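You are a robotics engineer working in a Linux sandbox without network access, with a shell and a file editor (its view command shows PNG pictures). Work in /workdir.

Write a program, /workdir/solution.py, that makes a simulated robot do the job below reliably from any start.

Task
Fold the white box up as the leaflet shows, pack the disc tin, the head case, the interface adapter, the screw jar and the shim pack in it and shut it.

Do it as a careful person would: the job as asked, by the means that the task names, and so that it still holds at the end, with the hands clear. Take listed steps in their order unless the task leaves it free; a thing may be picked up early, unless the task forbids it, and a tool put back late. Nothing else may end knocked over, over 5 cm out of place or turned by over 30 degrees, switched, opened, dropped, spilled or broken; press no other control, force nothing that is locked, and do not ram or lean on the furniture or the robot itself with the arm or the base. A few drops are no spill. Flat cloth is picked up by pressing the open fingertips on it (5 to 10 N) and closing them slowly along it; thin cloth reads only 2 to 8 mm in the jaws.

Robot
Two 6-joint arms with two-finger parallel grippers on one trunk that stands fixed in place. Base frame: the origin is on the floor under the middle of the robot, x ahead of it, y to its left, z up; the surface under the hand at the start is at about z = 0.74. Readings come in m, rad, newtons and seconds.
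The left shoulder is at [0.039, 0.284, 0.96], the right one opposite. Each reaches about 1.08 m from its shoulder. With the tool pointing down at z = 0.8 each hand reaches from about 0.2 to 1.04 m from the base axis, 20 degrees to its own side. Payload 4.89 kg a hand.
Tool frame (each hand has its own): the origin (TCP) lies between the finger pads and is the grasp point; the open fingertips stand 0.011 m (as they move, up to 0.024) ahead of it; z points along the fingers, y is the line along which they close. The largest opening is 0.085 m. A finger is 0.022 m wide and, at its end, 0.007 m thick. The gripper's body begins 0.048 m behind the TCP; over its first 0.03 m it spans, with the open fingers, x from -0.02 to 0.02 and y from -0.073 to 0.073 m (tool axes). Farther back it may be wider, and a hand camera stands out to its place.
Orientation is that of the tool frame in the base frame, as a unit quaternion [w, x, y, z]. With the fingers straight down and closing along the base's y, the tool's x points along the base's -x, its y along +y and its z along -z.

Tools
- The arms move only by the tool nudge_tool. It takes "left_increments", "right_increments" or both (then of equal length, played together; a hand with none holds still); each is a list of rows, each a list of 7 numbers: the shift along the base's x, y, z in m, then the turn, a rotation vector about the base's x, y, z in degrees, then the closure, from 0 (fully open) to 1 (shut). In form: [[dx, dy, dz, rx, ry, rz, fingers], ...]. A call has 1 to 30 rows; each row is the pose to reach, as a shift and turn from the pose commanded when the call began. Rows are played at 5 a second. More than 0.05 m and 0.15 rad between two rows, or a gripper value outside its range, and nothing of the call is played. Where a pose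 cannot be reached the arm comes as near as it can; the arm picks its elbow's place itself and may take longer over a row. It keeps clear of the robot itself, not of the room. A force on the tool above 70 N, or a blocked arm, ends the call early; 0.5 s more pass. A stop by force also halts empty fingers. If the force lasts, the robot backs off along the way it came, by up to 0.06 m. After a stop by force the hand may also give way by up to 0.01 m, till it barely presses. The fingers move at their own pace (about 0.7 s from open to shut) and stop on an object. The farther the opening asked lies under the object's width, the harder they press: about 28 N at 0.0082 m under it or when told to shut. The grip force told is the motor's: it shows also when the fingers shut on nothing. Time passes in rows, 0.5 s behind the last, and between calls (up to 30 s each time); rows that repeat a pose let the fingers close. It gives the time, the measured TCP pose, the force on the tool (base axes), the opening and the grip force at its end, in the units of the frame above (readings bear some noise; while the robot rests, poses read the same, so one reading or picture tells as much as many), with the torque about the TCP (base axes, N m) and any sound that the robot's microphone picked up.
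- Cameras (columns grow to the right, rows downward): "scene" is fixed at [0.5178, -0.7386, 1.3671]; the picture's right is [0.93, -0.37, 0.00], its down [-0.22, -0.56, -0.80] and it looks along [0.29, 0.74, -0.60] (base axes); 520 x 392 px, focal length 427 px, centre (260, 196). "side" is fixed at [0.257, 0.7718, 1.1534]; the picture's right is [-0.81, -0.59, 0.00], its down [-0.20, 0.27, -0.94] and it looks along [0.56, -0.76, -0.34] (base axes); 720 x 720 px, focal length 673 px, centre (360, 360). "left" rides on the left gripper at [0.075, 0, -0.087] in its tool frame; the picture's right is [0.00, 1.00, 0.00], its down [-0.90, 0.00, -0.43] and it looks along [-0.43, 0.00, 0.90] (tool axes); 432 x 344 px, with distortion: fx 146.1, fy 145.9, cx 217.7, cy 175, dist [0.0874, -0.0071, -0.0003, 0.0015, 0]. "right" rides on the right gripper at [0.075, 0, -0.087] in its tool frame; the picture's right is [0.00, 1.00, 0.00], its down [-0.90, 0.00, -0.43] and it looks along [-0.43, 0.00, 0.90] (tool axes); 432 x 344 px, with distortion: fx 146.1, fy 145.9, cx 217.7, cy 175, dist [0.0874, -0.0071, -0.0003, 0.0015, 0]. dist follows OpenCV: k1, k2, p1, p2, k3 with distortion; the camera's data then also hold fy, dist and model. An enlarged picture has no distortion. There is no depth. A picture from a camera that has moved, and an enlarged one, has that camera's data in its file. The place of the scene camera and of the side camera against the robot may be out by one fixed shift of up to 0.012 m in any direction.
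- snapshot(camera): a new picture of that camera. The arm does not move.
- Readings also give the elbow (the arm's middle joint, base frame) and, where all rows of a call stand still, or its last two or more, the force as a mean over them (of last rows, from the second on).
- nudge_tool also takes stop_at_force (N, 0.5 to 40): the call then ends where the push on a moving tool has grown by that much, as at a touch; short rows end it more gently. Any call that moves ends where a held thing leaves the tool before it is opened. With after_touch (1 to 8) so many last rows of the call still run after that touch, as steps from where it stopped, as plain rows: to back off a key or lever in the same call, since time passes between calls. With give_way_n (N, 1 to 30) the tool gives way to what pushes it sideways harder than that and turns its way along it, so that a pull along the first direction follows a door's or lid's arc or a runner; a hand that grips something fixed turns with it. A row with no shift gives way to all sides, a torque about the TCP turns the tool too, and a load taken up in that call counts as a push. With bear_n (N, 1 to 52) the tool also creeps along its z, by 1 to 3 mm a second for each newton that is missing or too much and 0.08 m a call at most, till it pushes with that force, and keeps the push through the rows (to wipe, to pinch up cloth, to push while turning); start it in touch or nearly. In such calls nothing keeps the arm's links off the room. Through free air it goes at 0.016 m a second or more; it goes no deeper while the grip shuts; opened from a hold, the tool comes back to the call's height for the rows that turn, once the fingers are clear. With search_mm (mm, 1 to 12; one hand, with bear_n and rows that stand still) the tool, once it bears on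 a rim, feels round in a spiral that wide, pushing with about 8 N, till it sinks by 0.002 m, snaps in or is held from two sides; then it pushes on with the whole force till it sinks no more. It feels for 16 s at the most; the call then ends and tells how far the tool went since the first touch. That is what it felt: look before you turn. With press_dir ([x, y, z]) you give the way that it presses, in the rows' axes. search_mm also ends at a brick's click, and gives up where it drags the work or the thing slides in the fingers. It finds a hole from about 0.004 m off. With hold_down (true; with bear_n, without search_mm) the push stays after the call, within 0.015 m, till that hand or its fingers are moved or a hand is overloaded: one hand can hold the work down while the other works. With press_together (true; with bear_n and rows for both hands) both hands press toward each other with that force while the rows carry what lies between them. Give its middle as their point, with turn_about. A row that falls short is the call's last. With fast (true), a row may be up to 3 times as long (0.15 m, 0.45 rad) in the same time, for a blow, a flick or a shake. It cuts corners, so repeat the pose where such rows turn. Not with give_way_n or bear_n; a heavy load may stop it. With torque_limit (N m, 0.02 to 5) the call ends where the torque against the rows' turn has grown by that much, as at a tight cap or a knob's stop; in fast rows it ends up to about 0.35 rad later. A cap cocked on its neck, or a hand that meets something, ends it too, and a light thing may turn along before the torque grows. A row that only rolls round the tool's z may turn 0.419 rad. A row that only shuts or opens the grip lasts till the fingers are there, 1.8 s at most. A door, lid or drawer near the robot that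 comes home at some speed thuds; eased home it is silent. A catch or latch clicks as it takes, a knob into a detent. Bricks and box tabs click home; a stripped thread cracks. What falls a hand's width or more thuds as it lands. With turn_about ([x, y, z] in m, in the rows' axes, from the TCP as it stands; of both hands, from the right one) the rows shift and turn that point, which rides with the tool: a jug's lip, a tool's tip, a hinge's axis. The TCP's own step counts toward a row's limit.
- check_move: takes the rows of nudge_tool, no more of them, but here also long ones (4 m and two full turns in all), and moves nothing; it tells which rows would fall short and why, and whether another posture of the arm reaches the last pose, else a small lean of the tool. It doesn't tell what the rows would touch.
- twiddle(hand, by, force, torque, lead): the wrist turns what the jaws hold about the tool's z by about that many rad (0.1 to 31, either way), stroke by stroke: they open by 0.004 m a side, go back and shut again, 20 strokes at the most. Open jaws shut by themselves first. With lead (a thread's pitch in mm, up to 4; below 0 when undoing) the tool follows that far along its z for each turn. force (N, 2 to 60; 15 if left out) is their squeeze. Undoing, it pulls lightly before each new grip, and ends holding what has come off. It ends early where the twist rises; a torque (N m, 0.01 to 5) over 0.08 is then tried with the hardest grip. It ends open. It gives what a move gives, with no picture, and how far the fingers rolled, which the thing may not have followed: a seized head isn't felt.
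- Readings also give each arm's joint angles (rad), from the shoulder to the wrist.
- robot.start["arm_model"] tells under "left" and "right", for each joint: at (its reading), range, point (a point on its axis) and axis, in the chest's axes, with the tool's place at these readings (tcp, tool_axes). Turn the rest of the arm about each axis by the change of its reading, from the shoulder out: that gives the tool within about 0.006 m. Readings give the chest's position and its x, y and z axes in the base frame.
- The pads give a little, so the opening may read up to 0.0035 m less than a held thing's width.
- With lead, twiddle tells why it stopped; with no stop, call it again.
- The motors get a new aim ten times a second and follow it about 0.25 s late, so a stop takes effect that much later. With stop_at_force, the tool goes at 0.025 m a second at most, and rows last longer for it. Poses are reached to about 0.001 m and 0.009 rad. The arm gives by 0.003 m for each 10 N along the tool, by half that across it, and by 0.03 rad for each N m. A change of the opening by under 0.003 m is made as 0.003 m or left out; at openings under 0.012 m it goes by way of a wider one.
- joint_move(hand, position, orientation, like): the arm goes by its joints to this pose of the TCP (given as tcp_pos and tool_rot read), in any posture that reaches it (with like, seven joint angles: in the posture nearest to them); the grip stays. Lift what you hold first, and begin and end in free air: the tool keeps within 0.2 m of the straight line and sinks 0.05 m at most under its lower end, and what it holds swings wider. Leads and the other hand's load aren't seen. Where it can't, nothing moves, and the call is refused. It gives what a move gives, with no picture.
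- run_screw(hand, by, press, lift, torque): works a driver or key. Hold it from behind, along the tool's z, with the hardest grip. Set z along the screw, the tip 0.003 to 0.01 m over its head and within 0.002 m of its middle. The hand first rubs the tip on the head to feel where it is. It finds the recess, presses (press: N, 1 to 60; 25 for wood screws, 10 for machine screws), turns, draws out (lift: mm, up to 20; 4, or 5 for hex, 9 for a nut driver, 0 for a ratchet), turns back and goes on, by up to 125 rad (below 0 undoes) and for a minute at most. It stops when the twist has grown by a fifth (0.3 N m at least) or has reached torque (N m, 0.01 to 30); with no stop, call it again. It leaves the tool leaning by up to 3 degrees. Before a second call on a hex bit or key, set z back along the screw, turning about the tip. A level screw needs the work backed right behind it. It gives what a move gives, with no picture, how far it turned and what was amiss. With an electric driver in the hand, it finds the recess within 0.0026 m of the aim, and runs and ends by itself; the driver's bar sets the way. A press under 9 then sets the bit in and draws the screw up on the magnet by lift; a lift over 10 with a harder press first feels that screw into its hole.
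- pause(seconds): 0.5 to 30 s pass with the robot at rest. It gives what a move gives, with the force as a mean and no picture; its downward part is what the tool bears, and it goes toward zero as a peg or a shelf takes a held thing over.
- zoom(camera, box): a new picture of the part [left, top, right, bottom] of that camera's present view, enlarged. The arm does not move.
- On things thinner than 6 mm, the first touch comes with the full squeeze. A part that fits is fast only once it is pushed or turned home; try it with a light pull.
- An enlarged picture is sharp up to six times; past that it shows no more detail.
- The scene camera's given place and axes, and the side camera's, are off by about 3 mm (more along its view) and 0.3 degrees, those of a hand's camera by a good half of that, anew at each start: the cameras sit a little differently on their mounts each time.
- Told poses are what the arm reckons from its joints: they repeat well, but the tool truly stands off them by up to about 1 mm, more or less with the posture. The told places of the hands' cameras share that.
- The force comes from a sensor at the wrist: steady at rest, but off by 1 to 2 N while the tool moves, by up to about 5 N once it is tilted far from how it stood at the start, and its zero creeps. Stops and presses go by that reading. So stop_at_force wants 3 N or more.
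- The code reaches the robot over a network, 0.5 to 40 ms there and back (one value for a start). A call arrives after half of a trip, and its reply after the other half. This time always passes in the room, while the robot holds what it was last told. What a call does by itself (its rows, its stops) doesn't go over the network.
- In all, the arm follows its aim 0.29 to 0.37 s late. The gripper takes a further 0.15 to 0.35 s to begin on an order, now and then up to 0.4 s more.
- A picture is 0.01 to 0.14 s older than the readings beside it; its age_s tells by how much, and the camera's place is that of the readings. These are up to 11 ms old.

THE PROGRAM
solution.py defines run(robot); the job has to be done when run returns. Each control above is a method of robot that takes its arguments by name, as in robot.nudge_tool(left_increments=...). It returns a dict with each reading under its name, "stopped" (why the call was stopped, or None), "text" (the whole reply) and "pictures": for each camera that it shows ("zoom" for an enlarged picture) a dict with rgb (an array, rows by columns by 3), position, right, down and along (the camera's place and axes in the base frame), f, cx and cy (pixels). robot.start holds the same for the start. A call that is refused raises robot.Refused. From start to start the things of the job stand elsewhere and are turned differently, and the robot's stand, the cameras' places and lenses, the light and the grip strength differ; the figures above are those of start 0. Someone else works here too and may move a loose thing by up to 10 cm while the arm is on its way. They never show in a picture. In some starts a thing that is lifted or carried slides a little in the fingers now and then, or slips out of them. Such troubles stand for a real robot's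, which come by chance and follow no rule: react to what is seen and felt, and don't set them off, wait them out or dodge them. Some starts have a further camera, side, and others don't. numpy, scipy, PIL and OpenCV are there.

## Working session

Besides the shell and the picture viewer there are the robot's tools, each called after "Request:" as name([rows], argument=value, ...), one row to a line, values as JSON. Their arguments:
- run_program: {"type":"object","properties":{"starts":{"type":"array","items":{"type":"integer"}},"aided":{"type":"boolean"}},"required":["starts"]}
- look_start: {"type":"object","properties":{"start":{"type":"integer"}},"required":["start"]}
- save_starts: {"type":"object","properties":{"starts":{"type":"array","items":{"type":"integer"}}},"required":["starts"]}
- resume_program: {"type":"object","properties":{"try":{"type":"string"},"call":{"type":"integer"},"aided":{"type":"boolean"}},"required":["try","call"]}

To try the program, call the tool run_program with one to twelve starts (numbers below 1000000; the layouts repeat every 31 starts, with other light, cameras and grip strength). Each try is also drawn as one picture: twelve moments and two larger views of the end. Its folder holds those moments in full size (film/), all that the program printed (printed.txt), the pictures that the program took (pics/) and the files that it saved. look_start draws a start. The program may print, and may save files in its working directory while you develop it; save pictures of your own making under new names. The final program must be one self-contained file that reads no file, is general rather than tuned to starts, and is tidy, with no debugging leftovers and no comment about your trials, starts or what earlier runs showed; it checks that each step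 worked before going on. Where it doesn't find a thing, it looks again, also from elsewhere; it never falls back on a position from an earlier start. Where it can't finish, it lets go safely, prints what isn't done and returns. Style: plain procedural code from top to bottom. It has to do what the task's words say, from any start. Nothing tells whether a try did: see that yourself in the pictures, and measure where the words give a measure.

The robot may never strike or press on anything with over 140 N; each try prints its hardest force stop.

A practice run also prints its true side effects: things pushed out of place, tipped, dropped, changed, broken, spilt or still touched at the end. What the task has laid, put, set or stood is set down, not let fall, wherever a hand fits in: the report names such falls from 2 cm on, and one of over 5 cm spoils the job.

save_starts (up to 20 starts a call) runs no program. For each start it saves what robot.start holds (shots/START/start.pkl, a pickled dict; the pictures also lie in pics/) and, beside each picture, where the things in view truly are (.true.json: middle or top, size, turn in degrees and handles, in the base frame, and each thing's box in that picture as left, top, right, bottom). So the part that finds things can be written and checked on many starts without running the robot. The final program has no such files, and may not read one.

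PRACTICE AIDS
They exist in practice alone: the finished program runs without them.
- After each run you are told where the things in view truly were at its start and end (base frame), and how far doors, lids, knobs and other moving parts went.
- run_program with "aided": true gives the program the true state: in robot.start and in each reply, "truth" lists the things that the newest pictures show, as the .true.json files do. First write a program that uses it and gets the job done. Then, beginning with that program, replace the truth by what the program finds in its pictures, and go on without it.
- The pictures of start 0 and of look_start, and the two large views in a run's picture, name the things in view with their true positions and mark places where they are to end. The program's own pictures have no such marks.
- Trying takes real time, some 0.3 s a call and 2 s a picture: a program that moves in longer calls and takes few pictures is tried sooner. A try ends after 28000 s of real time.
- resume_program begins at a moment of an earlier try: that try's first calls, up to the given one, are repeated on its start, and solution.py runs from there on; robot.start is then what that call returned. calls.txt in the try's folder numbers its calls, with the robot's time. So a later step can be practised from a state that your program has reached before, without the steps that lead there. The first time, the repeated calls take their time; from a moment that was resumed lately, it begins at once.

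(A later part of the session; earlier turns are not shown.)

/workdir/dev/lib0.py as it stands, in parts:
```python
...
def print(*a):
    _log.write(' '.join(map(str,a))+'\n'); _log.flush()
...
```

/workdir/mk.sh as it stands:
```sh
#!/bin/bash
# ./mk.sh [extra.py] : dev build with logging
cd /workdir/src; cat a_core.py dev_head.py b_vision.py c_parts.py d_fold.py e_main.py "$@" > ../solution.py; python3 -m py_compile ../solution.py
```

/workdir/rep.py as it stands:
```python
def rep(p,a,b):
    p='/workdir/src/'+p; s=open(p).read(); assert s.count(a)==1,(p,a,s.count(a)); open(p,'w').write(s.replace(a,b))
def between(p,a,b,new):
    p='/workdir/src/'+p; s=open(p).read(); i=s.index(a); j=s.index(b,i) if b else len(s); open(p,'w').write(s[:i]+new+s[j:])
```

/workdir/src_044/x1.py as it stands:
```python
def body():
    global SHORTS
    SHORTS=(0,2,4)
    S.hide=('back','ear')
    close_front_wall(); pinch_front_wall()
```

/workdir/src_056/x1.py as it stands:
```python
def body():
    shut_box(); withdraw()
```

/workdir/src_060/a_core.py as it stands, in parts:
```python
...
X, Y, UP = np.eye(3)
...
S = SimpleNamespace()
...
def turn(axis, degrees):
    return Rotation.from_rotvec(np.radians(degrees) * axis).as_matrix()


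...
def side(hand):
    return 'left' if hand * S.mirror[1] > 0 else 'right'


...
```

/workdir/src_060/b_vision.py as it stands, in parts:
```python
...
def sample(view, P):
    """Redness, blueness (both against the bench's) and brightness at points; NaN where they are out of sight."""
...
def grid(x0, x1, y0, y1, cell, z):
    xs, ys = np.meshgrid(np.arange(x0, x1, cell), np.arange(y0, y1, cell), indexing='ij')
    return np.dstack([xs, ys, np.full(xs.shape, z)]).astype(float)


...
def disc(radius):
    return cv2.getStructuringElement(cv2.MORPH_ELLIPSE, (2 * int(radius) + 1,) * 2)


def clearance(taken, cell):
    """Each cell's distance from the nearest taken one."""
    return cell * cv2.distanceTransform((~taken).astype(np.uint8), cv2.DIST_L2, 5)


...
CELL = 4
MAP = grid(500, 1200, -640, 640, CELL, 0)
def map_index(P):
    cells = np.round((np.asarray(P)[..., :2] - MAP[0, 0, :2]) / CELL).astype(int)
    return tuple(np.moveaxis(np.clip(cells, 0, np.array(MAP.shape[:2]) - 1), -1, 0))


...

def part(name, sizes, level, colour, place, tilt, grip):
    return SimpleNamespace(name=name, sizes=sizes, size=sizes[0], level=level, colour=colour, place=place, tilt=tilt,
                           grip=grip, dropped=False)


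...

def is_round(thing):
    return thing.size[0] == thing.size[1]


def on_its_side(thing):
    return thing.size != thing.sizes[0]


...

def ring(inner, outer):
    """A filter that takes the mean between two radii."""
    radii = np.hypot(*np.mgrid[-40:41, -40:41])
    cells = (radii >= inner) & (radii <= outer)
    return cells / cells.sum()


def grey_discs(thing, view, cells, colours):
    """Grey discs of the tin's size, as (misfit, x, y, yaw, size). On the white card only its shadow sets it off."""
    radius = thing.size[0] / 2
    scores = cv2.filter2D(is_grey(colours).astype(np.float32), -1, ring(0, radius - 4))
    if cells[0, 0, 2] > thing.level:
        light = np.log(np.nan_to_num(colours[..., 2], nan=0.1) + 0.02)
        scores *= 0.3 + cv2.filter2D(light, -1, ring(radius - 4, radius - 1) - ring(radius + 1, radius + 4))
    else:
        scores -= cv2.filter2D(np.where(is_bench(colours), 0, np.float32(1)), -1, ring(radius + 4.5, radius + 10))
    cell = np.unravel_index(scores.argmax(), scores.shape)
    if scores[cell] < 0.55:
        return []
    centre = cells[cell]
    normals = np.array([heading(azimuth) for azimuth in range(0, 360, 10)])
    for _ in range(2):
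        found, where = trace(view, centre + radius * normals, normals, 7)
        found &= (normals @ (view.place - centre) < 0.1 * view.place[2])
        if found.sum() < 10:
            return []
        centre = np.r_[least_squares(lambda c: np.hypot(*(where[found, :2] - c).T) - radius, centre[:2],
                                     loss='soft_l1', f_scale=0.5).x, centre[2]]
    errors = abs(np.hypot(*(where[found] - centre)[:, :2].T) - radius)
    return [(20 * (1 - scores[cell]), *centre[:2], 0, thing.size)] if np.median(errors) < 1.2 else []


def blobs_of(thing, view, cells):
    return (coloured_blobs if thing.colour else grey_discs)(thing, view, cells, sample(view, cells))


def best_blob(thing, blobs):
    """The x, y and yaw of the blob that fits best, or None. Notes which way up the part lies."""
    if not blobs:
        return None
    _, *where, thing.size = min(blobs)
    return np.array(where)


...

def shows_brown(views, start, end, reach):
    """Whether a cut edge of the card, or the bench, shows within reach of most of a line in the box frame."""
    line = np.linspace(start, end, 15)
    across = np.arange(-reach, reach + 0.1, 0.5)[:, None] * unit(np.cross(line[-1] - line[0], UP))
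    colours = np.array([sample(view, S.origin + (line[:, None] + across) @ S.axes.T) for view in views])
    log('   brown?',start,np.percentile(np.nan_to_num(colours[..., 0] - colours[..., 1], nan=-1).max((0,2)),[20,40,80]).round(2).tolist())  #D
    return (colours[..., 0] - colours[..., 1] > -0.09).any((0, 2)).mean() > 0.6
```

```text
truly, at the end (base frame, m): white box middle [0.755, -0.005, 0.741], turned -2.0 degrees; disc tin middle [0.722, -0.028, 0.751], turned 128.0 degrees; white box inside top [0.755, -0.003, 0.743], turned -2.0 degrees; head case middle [0.794, -0.038, 0.752], turned -3.0 degrees; interface adapter middle [0.803, 0.02, 0.751], turned 88.0 degrees; screw jar middle [0.71, 0.021, 0.753], turned 31.0 degrees; shim pack middle [0.756, 0.019, 0.751], turned -91.0 degrees; white box left front ear middle [0.695, -0.077, 0.765], turned to 89.6 degrees (shut 90.0, open 0.0); white box left back ear middle [0.697, 0.067, 0.765], turned to 95.7 degrees (shut 90.0, open 0.0); white box wall top middle [0.753, -0.078, 0.79], turned to 90.3 degrees (shut 90.0, open 0.0); white box front wall middle [0.752, -0.082, 0.766], turned to 89.4 degrees (shut 90.0, open 0.0); white box inner wall middle [0.753, -0.074, 0.766], turned to 88.9 degrees (shut 90.0, open 0.0); white box back wall middle [0.757, 0.071, 0.766], turned to 90.7 degrees (shut 90.0, open 0.0)
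truly, parts that move: white box left lid wing turns from 90 (shut) to 0 (open) degrees: 0 at the start, -7.5 to 94.2 on the way, 87.8 at the end; white box left back ear turns from 90 (shut) to 0 (open) degrees: 0 at the start, -7.6 to 163.7 on the way, 95.7 at the end; white box lid turns from 90 (shut) to 0 (open) degrees: 0 at the start, -1.2 to 91.6 on the way, 91.6 at the end; white box left side turns from 90 (shut) to 0 (open) degrees: 0 at the start, -0.1 to 138.2 on the way, 90.1 at the end; white box lid flap turns from 90 (shut) to 0 (open) degrees: 0 at the start, 0 to 162.1 on the way, 95.9 at the end; white box back wall turns from 90 (shut) to 0 (open) degrees: -0 at the start, -1 to 90.7 on the way, 90.7 at the end; white box left front ear turns from 90 (shut) to 0 (open) degrees: -0 at the start, -7.6 to 147.4 on the way, 89.6 at the end; white box inner wall turns from 90 (shut) to 0 (open) degrees: 0 at the start, -0.1 to 109.2 on the way, 88.9 at the end

start 6223: the program ran to its end; ended at 826 s after 526 calls; force stops 0; side effects: none; picture: runs/060_start6223/film.png
truly, at the start (base frame, m): white box middle [0.803, -0.069, 0.741], turned 0.0 degrees; disc tin middle [0.756, 0.311, 0.748], turned 27.0 degrees; white box inside top [0.803, -0.068, 0.743], turned 0.0 degrees; head case middle [0.84, 0.305, 0.749], turned -173.0 degrees; interface adapter middle [0.757, -0.41, 0.748], turned 166.0 degrees; screw jar middle [0.874, -0.413, 0.75], turned 143.0 degrees; shim pack middle [0.643, -0.237, 0.748], turned 30.0 degrees; white box left lid wing middle [0.704, 0.13, 0.741], turned to 0.0 degrees (shut 90.0, open 0.0); white box left back ear middle [0.693, 0.031, 0.741], turned to 0.0 degrees (shut 90.0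, open 0.0); white box lid middle [0.804, 0.127, 0.741], turned to 0.0 degrees (shut 90.0, open 0.0); white box left side middle [0.693, -0.069, 0.741], turned to 0.0 degrees (shut 90.0, open 0.0); white box lid flap middle [0.804, 0.218, 0.741], turned to 0.0 degrees (shut 90.0, open 0.0); white box left front ear middle [0.693, -0.172, 0.741], turned to -0.0 degrees (shut 90.0, open 0.0); white box back wall middle [0.804, 0.031, 0.741], turned to -0.0 degrees (shut 90.0, open 0.0); white box inner wall middle [0.803, -0.225, 0.741], turned to 0.0 degrees (shut 90.0, open 0.0); white box wall top middle [0.803, -0.198, 0.741], turned to -0.0 degrees (shut 90.0, open 0.0)
truly, at the end (base frame, m): white box middle [0.698, -0.007, 0.741], turned 0.0 degrees; disc tin middle [0.663, -0.031, 0.751], turned 125.0 degrees; white box inside top [0.698, -0.005, 0.743], turned 0.0 degrees; head case middle [0.736, -0.04, 0.752], turned -1.0 degrees; interface adapter middle [0.746, 0.015, 0.751], turned -90.0 degrees; screw jar middle [0.652, 0.018, 0.753], turned -128.0 degrees; shim pack middle [0.698, 0.019, 0.751], turned 90.0 degrees; white box left front ear middle [0.641, -0.08, 0.765], turned to 89.6 degrees (shut 90.0, open 0.0); white box wall top middle [0.699, -0.08, 0.79], turned to 90.0 degrees (shut 90.0, open 0.0); white box front wall middle [0.699, -0.084, 0.766], turned to 89.4 degrees (shut 90.0, open 0.0); white box left back ear middle [0.638, 0.063, 0.765], turned to 96.0 degrees (shut 90.0, open 0.0); white box inner wall middle [0.698, -0.076, 0.766], turned to 89.2 degrees (shut 90.0, open 0.0); white box back wall middle [0.698, 0.07, 0.766], turned to 90.7 degrees (shut 90.0, open 0.0); white box lid flap middle [0.698, -0.07, 0.763], turned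 to 96.9 degrees (shut 90.0, open 0.0); white box right front ear middle [0.756, -0.08, 0.766], turned to 89.6 degrees (shut 90.0, open 0.0)
truly, parts that move: white box left lid wing turns from 90 (shut) to 0 (open) degrees: 0 at the start, -7.2 to 93.9 on the way, 87.8 at the end; white box left back ear turns from 90 (shut) to 0 (open) degrees: 0 at the start, -4.6 to 164.4 on the way, 96 at the end; white box lid turns from 90 (shut) to 0 (open) degrees: 0 at the start, -1.6 to 92.1 on the way, 92.1 at the end; white box left side turns from 90 (shut) to 0 (open) degrees: 0 at the start, -0.1 to 136.7 on the way, 90.1 at the end; white box lid flap turns from 90 (shut) to 0 (open) degrees: 0 at the start, -0.1 to 163.8 on the way, 96.9 at the end; white box left front ear turns from 90 (shut) to 0 (open) degrees: -0 at the start, -4.6 to 148.9 on the way, 89.6 at the end; white box back wall turns from 90 (shut) to 0 (open) degrees: -0 at the start, -1 to 90.7 on the way, 90.7 at the end; white box inner wall turns from 90 (shut) to 0 (open) degrees: 0 at the start, 0 to 109.5 on the way, 89.2 at the end

start 6226: the program ran to its end; ended at 824 s after 516 calls; force stops 0; side effects: none; picture: runs/060_start6226/film.png
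truly, at the start (base frame, m): white box middle [0.816, -0.19, 0.741], turned 25.0 degrees; disc tin middle [0.958, 0.242, 0.748], turned -180.0 degrees; white box inside top [0.816, -0.188, 0.743], turned 25.0 degrees; head case middle [0.734, 0.215, 0.749], turned -101.0 degrees; interface adapter middle [0.801, -0.464, 0.748], turned 138.0 degrees; screw jar middle [1.024, -0.166, 0.75], turned -92.0 degrees; shim pack middle [0.906, -0.434, 0.748], turned 12.0 degrees; white box left front ear middle [0.76, -0.329, 0.741], turned to -0.0 degrees (shut 90.0, open 0.0); white box lid flap middle [0.694, 0.07, 0.741], turned to 0.0 degrees (shut 90.0, open 0.0); white box left side middle [0.716, -0.237, 0.741], turned to 0.0 degrees (shut 90.0, open 0.0); white box wall top middle [0.871, -0.306, 0.741], turned to -0.0 degrees (shut 90.0, open 0.0); white box front wall middle [0.859, -0.281, 0.741], turned to -0.0 degrees (shut 90.0, open 0.0); white box inner wall middle [0.882, -0.33, 0.741], turned to 0.0 degrees (shut 90.0, open 0.0); white box left lid wing middle [0.641, -0.052, 0.741], turned to 0.0 degrees (shut 90.0, open 0.0); white box lid middle [0.733, -0.012, 0.741], turned to -0.0 degrees (shut 90.0, open 0.0); white box left back ear middle [0.674, -0.146, 0.741], turned to 0.0 degrees (shut 90.0, open 0.0)
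truly, at the end (base frame, m): white box middle [0.751, -0.005, 0.741], turned 0.0 degrees; disc tin middle [0.718, -0.029, 0.751], turned -76.0 degrees; white box inside top [0.751, -0.003, 0.743], turned 0.0 degrees; head case middle [0.791, -0.037, 0.752], turned -1.0 degrees; interface adapter middle [0.799, 0.016, 0.751], turned -89.0 degrees; screw jar middle [0.666, -0.387, 0.75], turned -123.0 degrees; shim pack middle [0.754, 0.019, 0.751], turned 91.0 degrees; white box left front ear middle [0.695, -0.079, 0.765], turned to 89.6 degrees (shut 90.0, open 0.0); white box left back ear middle [0.691, 0.065, 0.765], turned to 96.7 degrees (shut 90.0, open 0.0); white box wall top middle [0.752, -0.078, 0.789], turned to 91.7 degrees (shut 90.0, open 0.0); white box front wall middle [0.752, -0.082, 0.766], turned to 89.4 degrees (shut 90.0, open 0.0); white box inner wall middle [0.752, -0.075, 0.766], turned to 87.4 degrees (shut 90.0, open 0.0); white box back wall middle [0.751, 0.071, 0.766], turned to 90.7 degrees (shut 90.0, open 0.0)
truly, parts that move: white box left front ear turns from 90 (shut) to 0 (open) degrees: -0 at the start, -5.8 to 147.6 on the way, 89.6 at the end; white box lid flap turns from 90 (shut) to 0 (open) degrees: 0 at the start, -0.1 to 165.8 on the way, 98.1 at the end; white box left side turns from 90 (shut) to 0 (open) degrees: 0 at the start, 0 to 137.3 on the way, 90.1 at the end; white box wall top turns from 90 (shut) to 0 (open) degrees: -0 at the start, -0 to 127 on the way, 91.7 at the end; white box front wall turns from 90 (shut) to 0 (open) degrees: -0 at the start, -0 to 90 on the way, 89.4 at the end; white box inner wall turns from 90 (shut) to 0 (open) degrees: 0 at the start, 0 to 109.5 on the way, 87.4 at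 the end; white box left lid wing turns from 90 (shut) to 0 (open) degrees: 0 at the start, -8.2 to 95.3 on the way, 87.8 at the end; white box lid turns from 90 (shut) to 0 (open) degrees: -0 at the start, -1.4 to 92.1 on the way, 92.1 at the end
The screw jar shows neither in the box nor on the bench; it may not be packed.
```

View /workdir/runs/060_start6226/film.png

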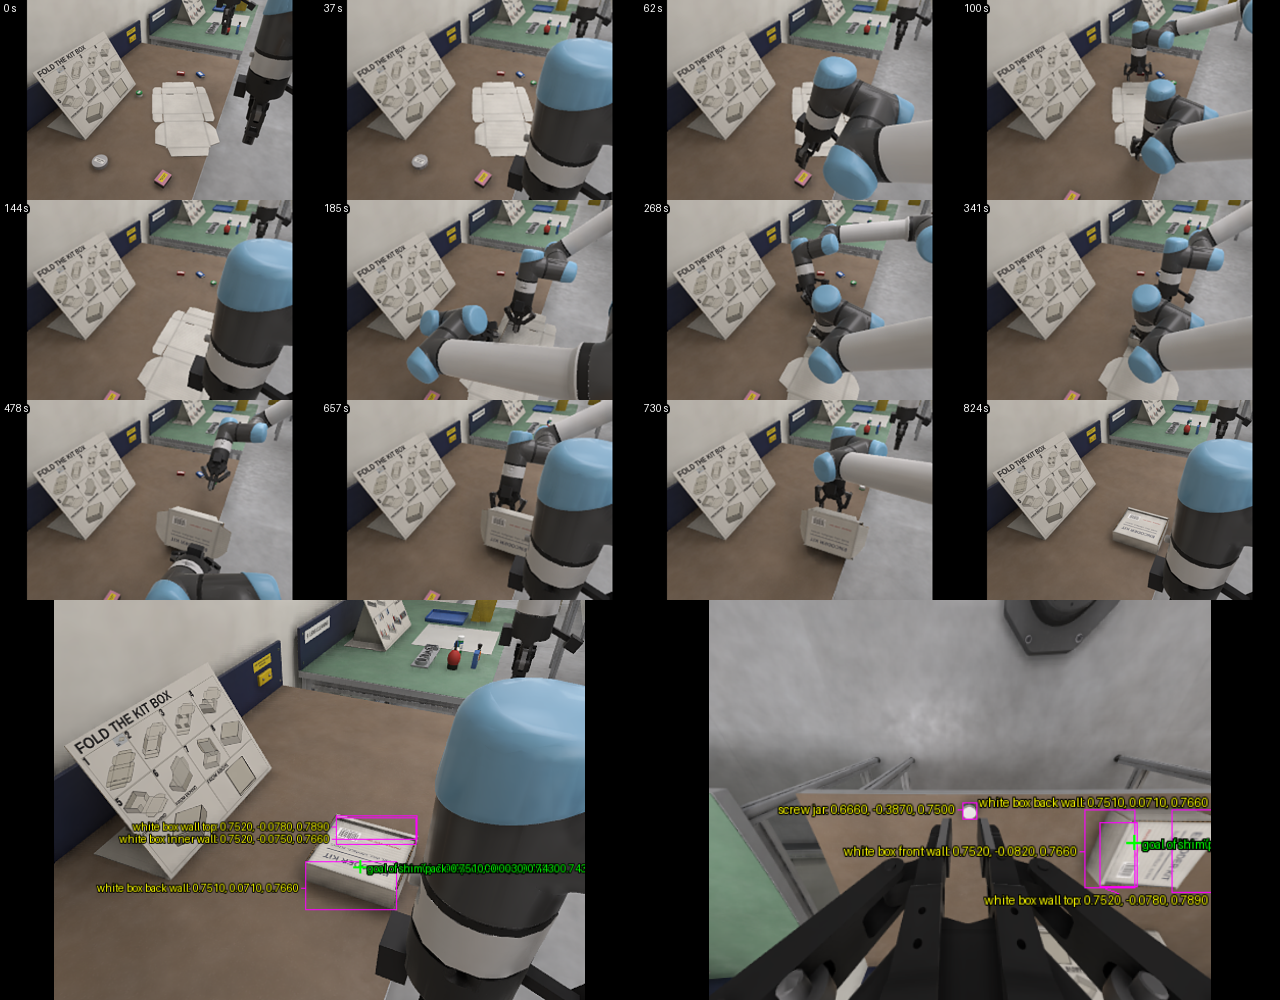

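```bash
cd /workdir/runs/060_start6226; ls; ls pics | wc -l; ls pics | tr '\n' ' ' | head -c 5000; echo; sed -n '290,400p' calls.txt | cut -c1-160
```

```text
calls.txt
film
film.png
pics
printed.txt
solution.py
346
000_left.json 000_left.png 000_right.json 000_right.png 000_scene.json 000_scene.png 000_side.json 000_side.png 003_right.json 003_right.png 004_zoom.json 004_zoom.png 005_zoom.json 005_zoom.png 007_left.json 007_left.png 008_zoom.json 008_zoom.png 009_zoom.json 009_zoom.png 013_right.json 013_right.png 014_zoom.json 014_zoom.png 015_zoom.json 015_zoom.png 017_left.json 017_left.png 018_zoom.json 018_zoom.png 019_zoom.json 019_zoom.png 024_right.json 024_right.png 025_zoom.json 025_zoom.png 041_left.json 041_left.png 042_zoom.json 042_zoom.png 057_left.json 057_left.png 058_zoom.json 058_zoom.png 072_right.json 072_right.png 073_zoom.json 073_zoom.png 074_zoom.json 074_zoom.png 076_left.json 076_left.png 077_zoom.json 077_zoom.png 078_zoom.json 078_zoom.png 082_right.json 082_right.png 083_zoom.json 083_zoom.png 084_zoom.json 084_zoom.png 086_left.json 086_left.png 087_zoom.json 087_zoom.png 088_zoom.json 088_zoom.png 092_right.json 092_right.png 093_zoom.json 093_zoom.png 095_left.json 095_left.png 096_zoom.json 096_zoom.png 111_right.json 111_right.png 112_zoom.json 112_zoom.png 113_zoom.json 113_zoom.png 115_left.json 115_left.png 116_zoom.json 116_zoom.png 117_zoom.json 117_zoom.png 120_right.json 120_right.png 121_zoom.json 121_zoom.png 122_zoom.json 122_zoom.png 125_left.json 125_left.png 126_zoom.json 126_zoom.png 127_zoom.json 127_zoom.png 132_right.json 132_right.png 133_zoom.json 133_zoom.png 134_zoom.json 134_zoom.png 138_right.json 138_right.png 139_zoom.json 139_zoom.png 140_zoom.json 140_zoom.png 143_right.json 143_right.png 144_zoom.json 144_zoom.png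 145_zoom.json 145_zoom.png 150_left.json 150_left.png 151_zoom.json 151_zoom.png 152_zoom.json 152_zoom.png 156_left.json 156_left.png 157_zoom.json 157_zoom.png 158_zoom.json 158_zoom.png 161_left.json 161_left.png 162_zoom.json 162_zoom.png 163_zoom.json 163_zoom.png 180_left.json 180_left.png 181_zoom.json 181_zoom.png 182_zoom.json 182_zoom.png 191_left.json 191_left.png 192_zoom.json 192_zoom.png 193_zoom.json 193_zoom.png 206_left.json 206_left.png 207_zoom.json 207_zoom.png 208_zoom.json 208_zoom.png 217_right.json 217_right.png 218_zoom.json 218_zoom.png 219_zoom.json 219_zoom.png 232_right.json 232_right.png 233_zoom.json 233_zoom.png 234_zoom.json 234_zoom.png 272_left.json 272_left.png 273_zoom.json 273_zoom.png 274_zoom.json 274_zoom.png 297_left.json 297_left.png 298_zoom.json 298_zoom.png 316_left.json 316_left.png 317_zoom.json 317_zoom.png 321_right.json 321_right.png 322_zoom.json 322_zoom.png 323_zoom.json 323_zoom.png 344_right.json 344_right.png 345_zoom.json 345_zoom.png 356_right.json 356_right.png 357_zoom.json 357_zoom.png 358_zoom.json 358_zoom.png 361_right.json 361_right.png 362_zoom.json 362_zoom.png 363_zoom.json 363_zoom.png 365_left.json 365_left.png 366_zoom.json 366_zoom.png 367_zoom.json 367_zoom.png 370_right.json 370_right.png 371_zoom.json 371_zoom.png 372_zoom.json 372_zoom.png 374_left.json 374_left.png 375_zoom.json 375_zoom.png 376_zoom.json 376_zoom.png 379_right.json 379_right.png 380_zoom.json 380_zoom.png 381_zoom.json 381_zoom.png 383_left.json 383_left.png 384_zoom.json 384_zoom.png 385_zoom.json 385_zoom.png 388_right.json 388_right.png 389_zoom.json 389_zoom.png 390_zoom.json 390_zoom.png 392_left.json 392_left.png 393_zoom.json 393_zoom.png 394_zoom.json 394_zoom.png 397_right.json 397_right.png 398_zoom.json 398_zoom.png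 399_zoom.json 399_zoom.png 401_left.json 401_left.png 402_zoom.json 402_zoom.png 403_zoom.json 403_zoom.png 406_right.json 406_right.png 407_zoom.json 407_zoom.png 408_zoom.json 408_zoom.png 410_left.json 410_left.png 411_zoom.json 411_zoom.png 412_zoom.json 412_zoom.png 417_right.json 417_right.png 418_zoom.json 418_zoom.png 425_right.json 425_right.png 426_zoom.json 426_zoom.png 429_right.json 429_right.png 430_zoom.json 430_zoom.png 443_right.json 443_right.png 444_zoom.json 444_zoom.png 445_zoom.json 445_zoom.png 448_right.json 448_right.png 449_zoom.json 449_zoom.png 462_right.json 462_right.png 463_zoom.json 463_zoom.png 464_zoom.json 464_zoom.png 468_left.json 468_left.png 469_zoom.json 469_zoom.png 484_right.json 484_right.png 485_zoom.json 485_zoom.png 486_zoom.json 486_zoom.png 490_left.json 490_left.png 491_zoom.json 491_zoom.png 506_right.json 506_right.png 507_zoom.json 507_zoom.png 508_zoom.json 508_zoom.png 511_right.json 511_right.png 512_zoom.json 512_zoom.png 515_right.json 515_right.png 516_zoom.json 516_zoom.png 517_zoom.json 517_zoom.png 520_right.json 520_right.png 521_zoom.json 521_zoom.png 530_right.json 530_right.png 531_zoom.json 531_zoom.png 555_left.json 555_left.png 556_zoom.json 556_zoom.png 557_zoom.json 557_zoom.png 564_left.json 564_left.png 565_zoom.json 565_zoom.png 566_zoom.json 566_zoom.png 
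290 516.7 s nudge_tool
291 519.4 s nudge_tool
292 521.4 s nudge_tool
293 526.9 s nudge_tool
294 530.4 s pause
295 534.2 s nudge_tool
296 537.3 s nudge_tool
297 539.2 s nudge_tool
298 543.5 s nudge_tool
299 544.5 s pause
300 544.5 s snapshot
301 544.5 s zoom
302 546.1 s nudge_tool
303 548.2 s nudge_tool
304 549.9 s nudge_tool
305 551.4 s nudge_tool
306 553.0 s nudge_tool
307 555.1 s nudge_tool
308 556.2 s nudge_tool
309 559.5 s nudge_tool
310 560.5 s pause
311 560.5 s snapshot
312 560.6 s zoom
313 560.6 s zoom
314 564.3 s nudge_tool
315 565.3 s pause
316 565.3 s snapshot
317 565.3 s zoom
318 565.4 s zoom
319 566.4 s pause
320 566.4 s snapshot
321 566.4 s zoom
322 566.4 s zoom
323 568.4 s nudge_tool
324 569.4 s pause
325 569.4 s snapshot
326 569.4 s zoom
327 569.4 s zoom
328 570.4 s pause
329 570.5 s snapshot
330 570.5 s zoom
331 570.5 s zoom
332 572.6 s nudge_tool
333 573.6 s pause
334 573.6 s snapshot
335 573.6 s zoom
336 573.6 s zoom
337 574.7 s pause
338 574.7 s snapshot
339 574.7 s zoom
340 574.7 s zoom
341 576.7 s nudge_tool
342 577.7 s pause
343 577.7 s snapshot
344 577.7 s zoom
345 577.7 s zoom
346 578.7 s pause
347 578.8 s snapshot
348 578.8 s zoom
349 578.8 s zoom
350 580.9 s nudge_tool
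351 581.9 s pause
352 581.9 s snapshot
353 582.0 s zoom
354 582.0 s zoom
355 583.0 s pause
356 583.0 s snapshot
357 583.0 s zoom
358 583.1 s zoom
359 585.0 s nudge_tool
360 586.0 s pause
361 586.0 s snapshot
362 586.0 s zoom
363 586.0 s zoom
364 587.1 s pause
365 587.1 s snapshot
366 587.1 s zoom
367 587.1 s zoom
368 590.1 s nudge_tool
369 593.0 s nudge_tool
370 594.0 s pause
371 594.0 s snapshot
372 594.0 s zoom
373 595.6 s nudge_tool
374 597.7 s nudge_tool
375 599.4 s nudge_tool
376 601.5 s nudge_tool
377 604.0 s nudge_tool
378 605.0 s pause
379 605.0 s snapshot
380 605.0 s zoom
381 607.2 s nudge_tool
382 608.2 s pause
383 608.2 s snapshot
384 608.2 s zoom
385 609.8 s nudge_tool
386 611.9 s nudge_tool
387 613.6 s nudge_tool
388 615.1 s nudge_tool
389 621.0 s nudge_tool
390 623.5 s nudge_tool
391 625.2 s nudge_tool
392 627.5 s nudge_tool
393 628.7 s nudge_tool
394 632.4 s nudge_tool
395 633.4 s pause
396 633.4 s snapshot
397 633.4 s zoom
398 633.4 s zoom
399 637.0 s nudge_tool
400 638.0 s pause
```

```bash
cd /workdir/runs/060_start6226/pics; python3 - <<'E'
from PIL import Image
names=['025_zoom','345_zoom','356_right','362_zoom','363_zoom','381_zoom','399_zoom','417_right']
W=400
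im=Image.new('RGB',(W*4,W*2))
for i,n in enumerate(names):
    a=Image.open(n+'.png').convert('RGB'); print(n,a.size); a.thumbnail((W,W)); im.paste(a,(W*(i%4),W*(i//4)))
im.save('/workdir/m.png')
E
cat 345_zoom.json | head -c 1200
```

```text
025_zoom (432, 343)
345_zoom (432, 343)
356_right (432, 344)
362_zoom (432, 343)
363_zoom (432, 343)
381_zoom (432, 343)
399_zoom (432, 343)
417_right (432, 344)
```

View /workdir/m.png

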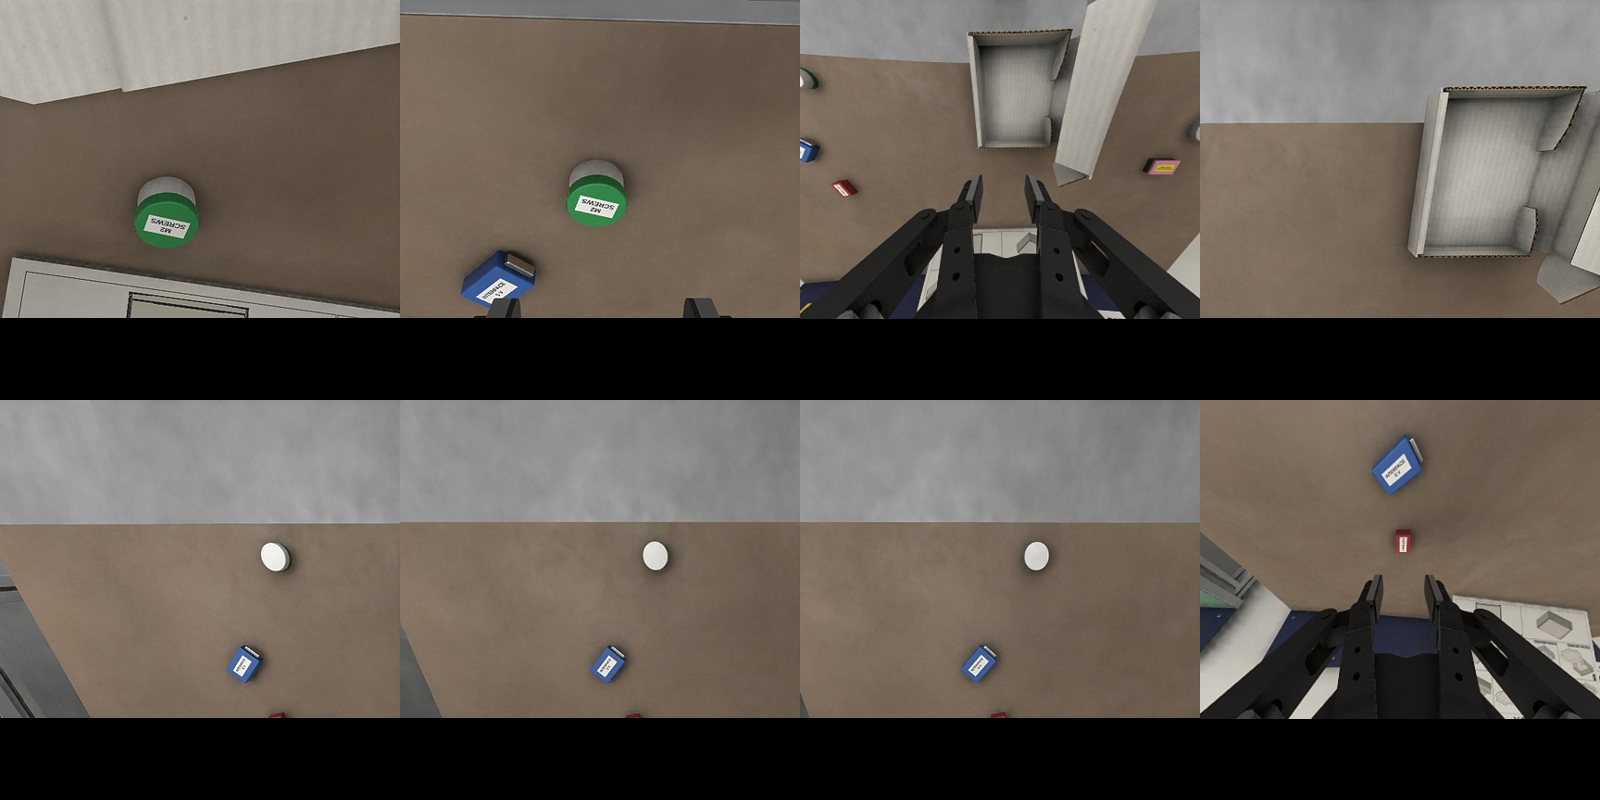

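```bash
cd /workdir/runs/060_start6226/pics; python3 - <<'E'
from PIL import Image
names=['042_zoom','426_zoom','449_zoom','469_zoom','491_zoom','507_zoom','508_zoom','512_zoom']
W=432
im=Image.new('RGB',(W*4,344*2))
for i,n in enumerate(names):
    a=Image.open(n+'.png').convert('RGB'); im.paste(a,(W*(i%4),344*(i//4)))
im.save('/workdir/m.png')
E
cat /workdir/res.py; cat /workdir/src/x1.py; ls /workdir/runs/056_start26
```

```text
"""res.py RUN CALL body.py : dev build that restores the state of a run at a call and runs body() from src/body.py"""
import sys,pickle,base64,zlib,os,subprocess,numpy as np
run,call=sys.argv[1],int(sys.argv[2]); d='/workdir/runs/'+run
if os.path.exists(d+'/states.pkl'): st=pickle.load(open(d+'/states.pkl','rb'))[call]
else:
    e=[e for e in pickle.load(open(d+'/pics.pkl','rb')) if e['n']<=call][-1]; st=dict(mirror=e['state'][0],box=e['state'][1])
open('/workdir/src/_res.py','w').write('''
import base64,zlib
def run(robot):
    S.robot, S.reply, S.mirror, S.clicks = robot, robot.start, np.ones(3), 0
    S.width = {name: 1000*robot.start[name+'_opening'] for name in ('left', 'right')}
    S.mount = {name: np.zeros(6) for name in S.width}; S.bench_colour = {name: np.zeros(2) for name in S.width}; S.parts={}; S.tag='res'
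    vars(S).update(pickle.loads(zlib.decompress(base64.b64decode(%r))))
    set_box(*S.box); S.robot=Spy(robot)
    try: body()
    except Failed as e: log('FAILED',e)
    finally: dump()
    show('end')
'''%base64.b64encode(zlib.compress(pickle.dumps(st))))
subprocess.run(['/workdir/mk.sh','_res.py',*sys.argv[3:]])
def body():
    S.hide=('back','lid')
    S.robot.snapshot(camera='scene')
    show('start',F,B)
    real=S.robot.nudge_tool
    def nudge(**kw):
        r=real(**kw)
        for c in ('scene',side(F)): S.robot.snapshot(camera=c)
        return r
    S.robot.nudge_tool=nudge
    close_front_wall()
calls.txt
film
film.png
log.txt
pics
pics.pkl
printed.txt
solution.py
states.pkl
```

View /workdir/m.png

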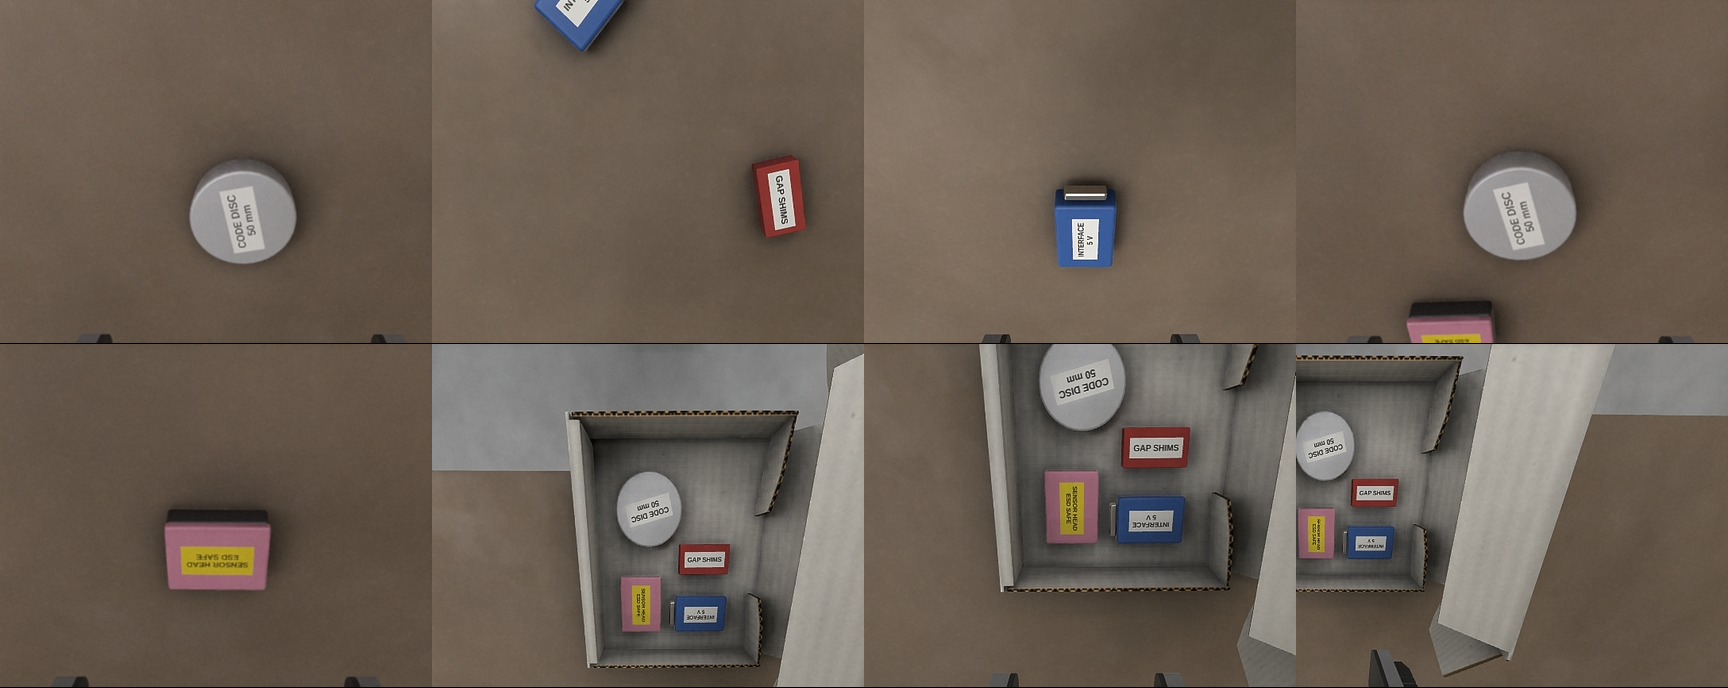

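```bash
cd /workdir; python3 - <<'E'
from rep import *
between('b_vision.py',"def part(name, sizes","def is_round(thing)",'''def face(sizes, level, colour=None):
    """How a part shows from one side.

    sizes: length, width and height as it lies flat, and as it shows when it has fallen on its side; level: the middle
    height of what shows; colour: a test on redness, blueness and brightness, or None for a grey disc.
    """
    return SimpleNamespace(sizes=sizes, level=level, colour=colour)


def part(name, place, tilt, grip, *faces):
    """A part of the kit.

    place and tilt: where it goes in the box and how far the tool leans there, to clear the lid and the front wall;
    grip: whether the jaws close along (0) or across (90) it there; faces: its top, and its underside if that differs.
    """
    return SimpleNamespace(name=name, place=place, tilt=tilt, grip=grip, faces=faces, size=faces[0].sizes[0],
                           dropped=False)


def green(r, b, _):
    return (r < -0.35) & (b < 0.05) & (b > r)


def red(r, b, _):
    return (r > 0.22) & (b > -0.15) & (b < 0.02 + 0.45 * r)


def blue(r, b, _):
    return (r < -0.15) & (b > 0.31)


def pink(r, b, _):
    return (r > 0.08) & (b > 0.13) & (b > 0.55 * r)


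def black_or_pink(r, b, light):
    return (np.hypot(r + 0.13, b - 0.135) < 0.11) & (light < 0.05) | pink(r, b, light)


PARTS = [
    part('screw jar', (-47, 26), 25, 0, face([(32, 32, 21), (32, 8, 32)], 17, green), face([(30, 30, 21)], 21)),
    part('shim pack', (0, 26), 25, 90, face([(42, 24, 16), (42, 16, 24)], 8, red)),
    part('interface adapter', (47, 25), 25, 90, face([(46, 32, 16), (46, 16, 32)], 8, blue)),
    part('disc tin', (-36, -24), 15, 0, face([(53, 53, 17)], 17)),
    part('head case', (38, -30), 15, 0, face([(48, 36, 18), (48, 18, 36)], 15, pink),
         face([(47, 35, 18), (48, 18, 36)], 9, black_or_pink)),
]


''')
between('b_vision.py',"def on_its_side(thing)","def ring(inner",'''def has_fallen(thing):
    return thing.size != thing.faces[0].sizes[0]


def coloured_blobs(shown, sizes, view, cells, colours):
    """Blobs of a face's colour and about its size, as (misfit, x, y, yaw, size). A slanting view stretches them."""
    mask = cv2.morphologyEx(shown.colour(*np.moveaxis(colours, -1, 0)).astype(np.uint8), cv2.MORPH_OPEN, disc(1))
    hidden = clearance(np.isnan(colours[..., 0]), 1) < 3
    blobs = []
    for contour in cv2.findContours(cv2.morphologyEx(mask, cv2.MORPH_CLOSE, disc(8)), cv2.RETR_EXTERNAL,
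                                    cv2.CHAIN_APPROX_NONE)[0]:
        columns, rows = contour[:, 0].T
        (x, y), sides, yaw = cv2.minAreaRect(cells[rows, columns, :2].astype(np.float32))
        sight = (view.place[:2] - [x, y]) @ turn(UP, yaw)[:2, :2] / view.place[2]
        slope = np.hypot(*sight)
        along, across = sides - 2 * (sizes[0][2] - shown.level) * abs(sight)
        for size in sizes:
            excess = np.sort(sides)[::-1] + 1 - size[:2]
            if excess.min() > -7 and excess.max() < 7 + max(16, size[2]) * slope and not hidden[rows, columns].any():
                blobs.append((abs(excess).sum() + 10 * slope, x, y, yaw + 90 * (across > along), size))
    return blobs


''')
rep('b_vision.py','''def grey_discs(thing, view, cells, colours):
    """Grey discs of the tin's size, as (misfit, x, y, yaw, size). On the white card only its shadow sets it off."""
    radius = thing.size[0] / 2''','''def grey_discs(shown, sizes, view, cells, colours):
    """Grey discs of a face's size, as (misfit, x, y, yaw, size). On the white card only their shadow sets them off."""
    radius = sizes[0][0] / 2''')
rep('b_vision.py',"if cells[0, 0, 2] > thing.level:","if cells[0, 0, 2] > shown.level:")
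rep('b_vision.py',"*centre[:2], 0, thing.size)]","*centre[:2], 0, sizes[0])]")
between('b_vision.py',"def blobs_of(thing","def shows_brown(",'''def best_blob(thing, faces, areas, accept):
    """The x, y and yaw of the blob that fits best, or None. Notes which way up the part lies.

    Each area is a view and the cells of the surface in it on which the part may lie.
    """
    for shown in faces:
        finder, blobs = coloured_blobs if shown.colour else grey_discs, []
        for view, surface in areas:
            cells = surface + shown.level * UP
            blobs += filter(accept, finder(shown, shown.sizes[:1 + thing.dropped], view, cells, sample(view, cells)))
        if blobs:
            _, *where, thing.size = min(blobs)
            return np.array(where)
    return None


def find_on_bench(thing, views):
    areas, bench = [], clearance(S.bench, CELL)
    for view in views:
        corners = (np.array([[0, 0], [1, 0], [0, 1], [1, 1]]) * view.size - view.centre) / view.focal
        rays = np.c_[corners, np.ones(4)] @ view.axes
        ends = view.place[:2] + rays[:, :2] * view.place[2] / np.maximum(-rays[:, 2:], 0.3)
        low, high = np.maximum(ends.min(0), MAP[0, 0, :2]), np.minimum(ends.max(0), MAP[-1, -1, :2])
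        if min(high - low) > 40:
            areas.append((view, grid(low[0], high[0], low[1], high[1], 1, 0)))
    return best_blob(thing, thing.faces[:1 + thing.dropped], areas, lambda blob: bench[map_index(blob[1:3])] < 45)


def find_in_box(thing, views):
    floor = S.origin + grid(-88, 89, -72, 77, 1, 3) @ S.axes.T
    return best_blob(thing, thing.faces[:1 + has_fallen(thing)], [(view, floor) for view in views], None)


''')
s=open('src/c_parts.py').read().replace('on_its_side','has_fallen'); open('src/c_parts.py','w').write(s)
E
grep -n "on_its_side\|thing.sizes\|thing.level\|thing.colour" src/*.py; cat t9.py | head -40
```

```text
import sys,glob,pickle,numpy as np,os
os.chdir('/tmp')
src=''.join(open('/workdir/src/'+f).read() for f in ('a_core.py','dev_head.py','b_vision.py','c_parts.py','d_fold.py','e_main.py'))
src=src.replace("        slope = np.hypot(*sight)\n","        slope = np.hypot(*sight); S.dbg=getattr(S,'dbg',[])+[(x,y,yaw,sides,abs(sight))]\n")
exec(src)
R=[]
for d in sorted(glob.glob('/workdir/runs/05[69]_*')):
    if not os.path.exists(d+'/pics.pkl'): continue
    P=pickle.load(open(d+'/pics.pkl','rb')); ST=pickle.load(open(d+'/states.pkl','rb'))
    Z=[e for e in P if e['k']=='zoom' and e['tag'] in('pack','survey')]
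    for i,e in enumerate(Z):
        if e['n'] not in ST or (i>16 and e['tag']=='survey' and i%3): continue
        vars(S).update(ST[e['n']]); S.reply=e['reply']
        if not hasattr(S,'bench') or not any(S.bench_colour['left']): continue
        hand=B if side(B)==e['kw']['camera'] else F
        v=as_view(hand,e['reply']['pictures']['zoom'])
        for t in PARTS:
            tr=e['truth'].get(t.name)
            if not tr or is_round(t) or tr['n']<e['n']-1 or tr['centre'][2]>0.7495: continue
            x,y,yaw=1000*tr['centre'][0],1000*tr['centre'][1]*S.mirror[1],tr['yaw']*S.mirror[1]
            cells=grid(x-60,x+60,y-60,y+60,1,t.level); S.dbg=[]
            for b in coloured_blobs(t,v,cells,sample(v,cells)):
                g=min(S.dbg,key=lambda q:np.hypot(q[0]-b[1],q[1]-b[2]))
                k=int(abs((g[2]-yaw+90)%180-90)>45)
                s,si=np.array(g[3]),g[4]
                R.append((PARTS.index(t),s[k]-t.size[0],s[1-k]-t.size[1],si[k],si[1-k],s[k]-s[1-k],abs((b[3]-yaw+90)%180-90)))
R=np.array(R)
for k in (1,2,4):
    r=R[R[:,0]==k]; ex=np.r_[r[:,1],r[:,2]]; sl=np.r_[r[:,3],r[:,4]]; h=2*(PARTS[k].sizes[0][2]-PARTS[k].level)
    m=r[:,5]-h*(r[:,3]-r[:,4])
    print(PARTS[k].name,len(r),'fit',np.polyfit(sl,ex,1),'h',h,'max slope',sl.max().round(2),'old margin',np.sort(r[:,5])[:5],'new',np.sort(m)[:5],'yaw err',np.sort(r[:,6])[-4:])
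```

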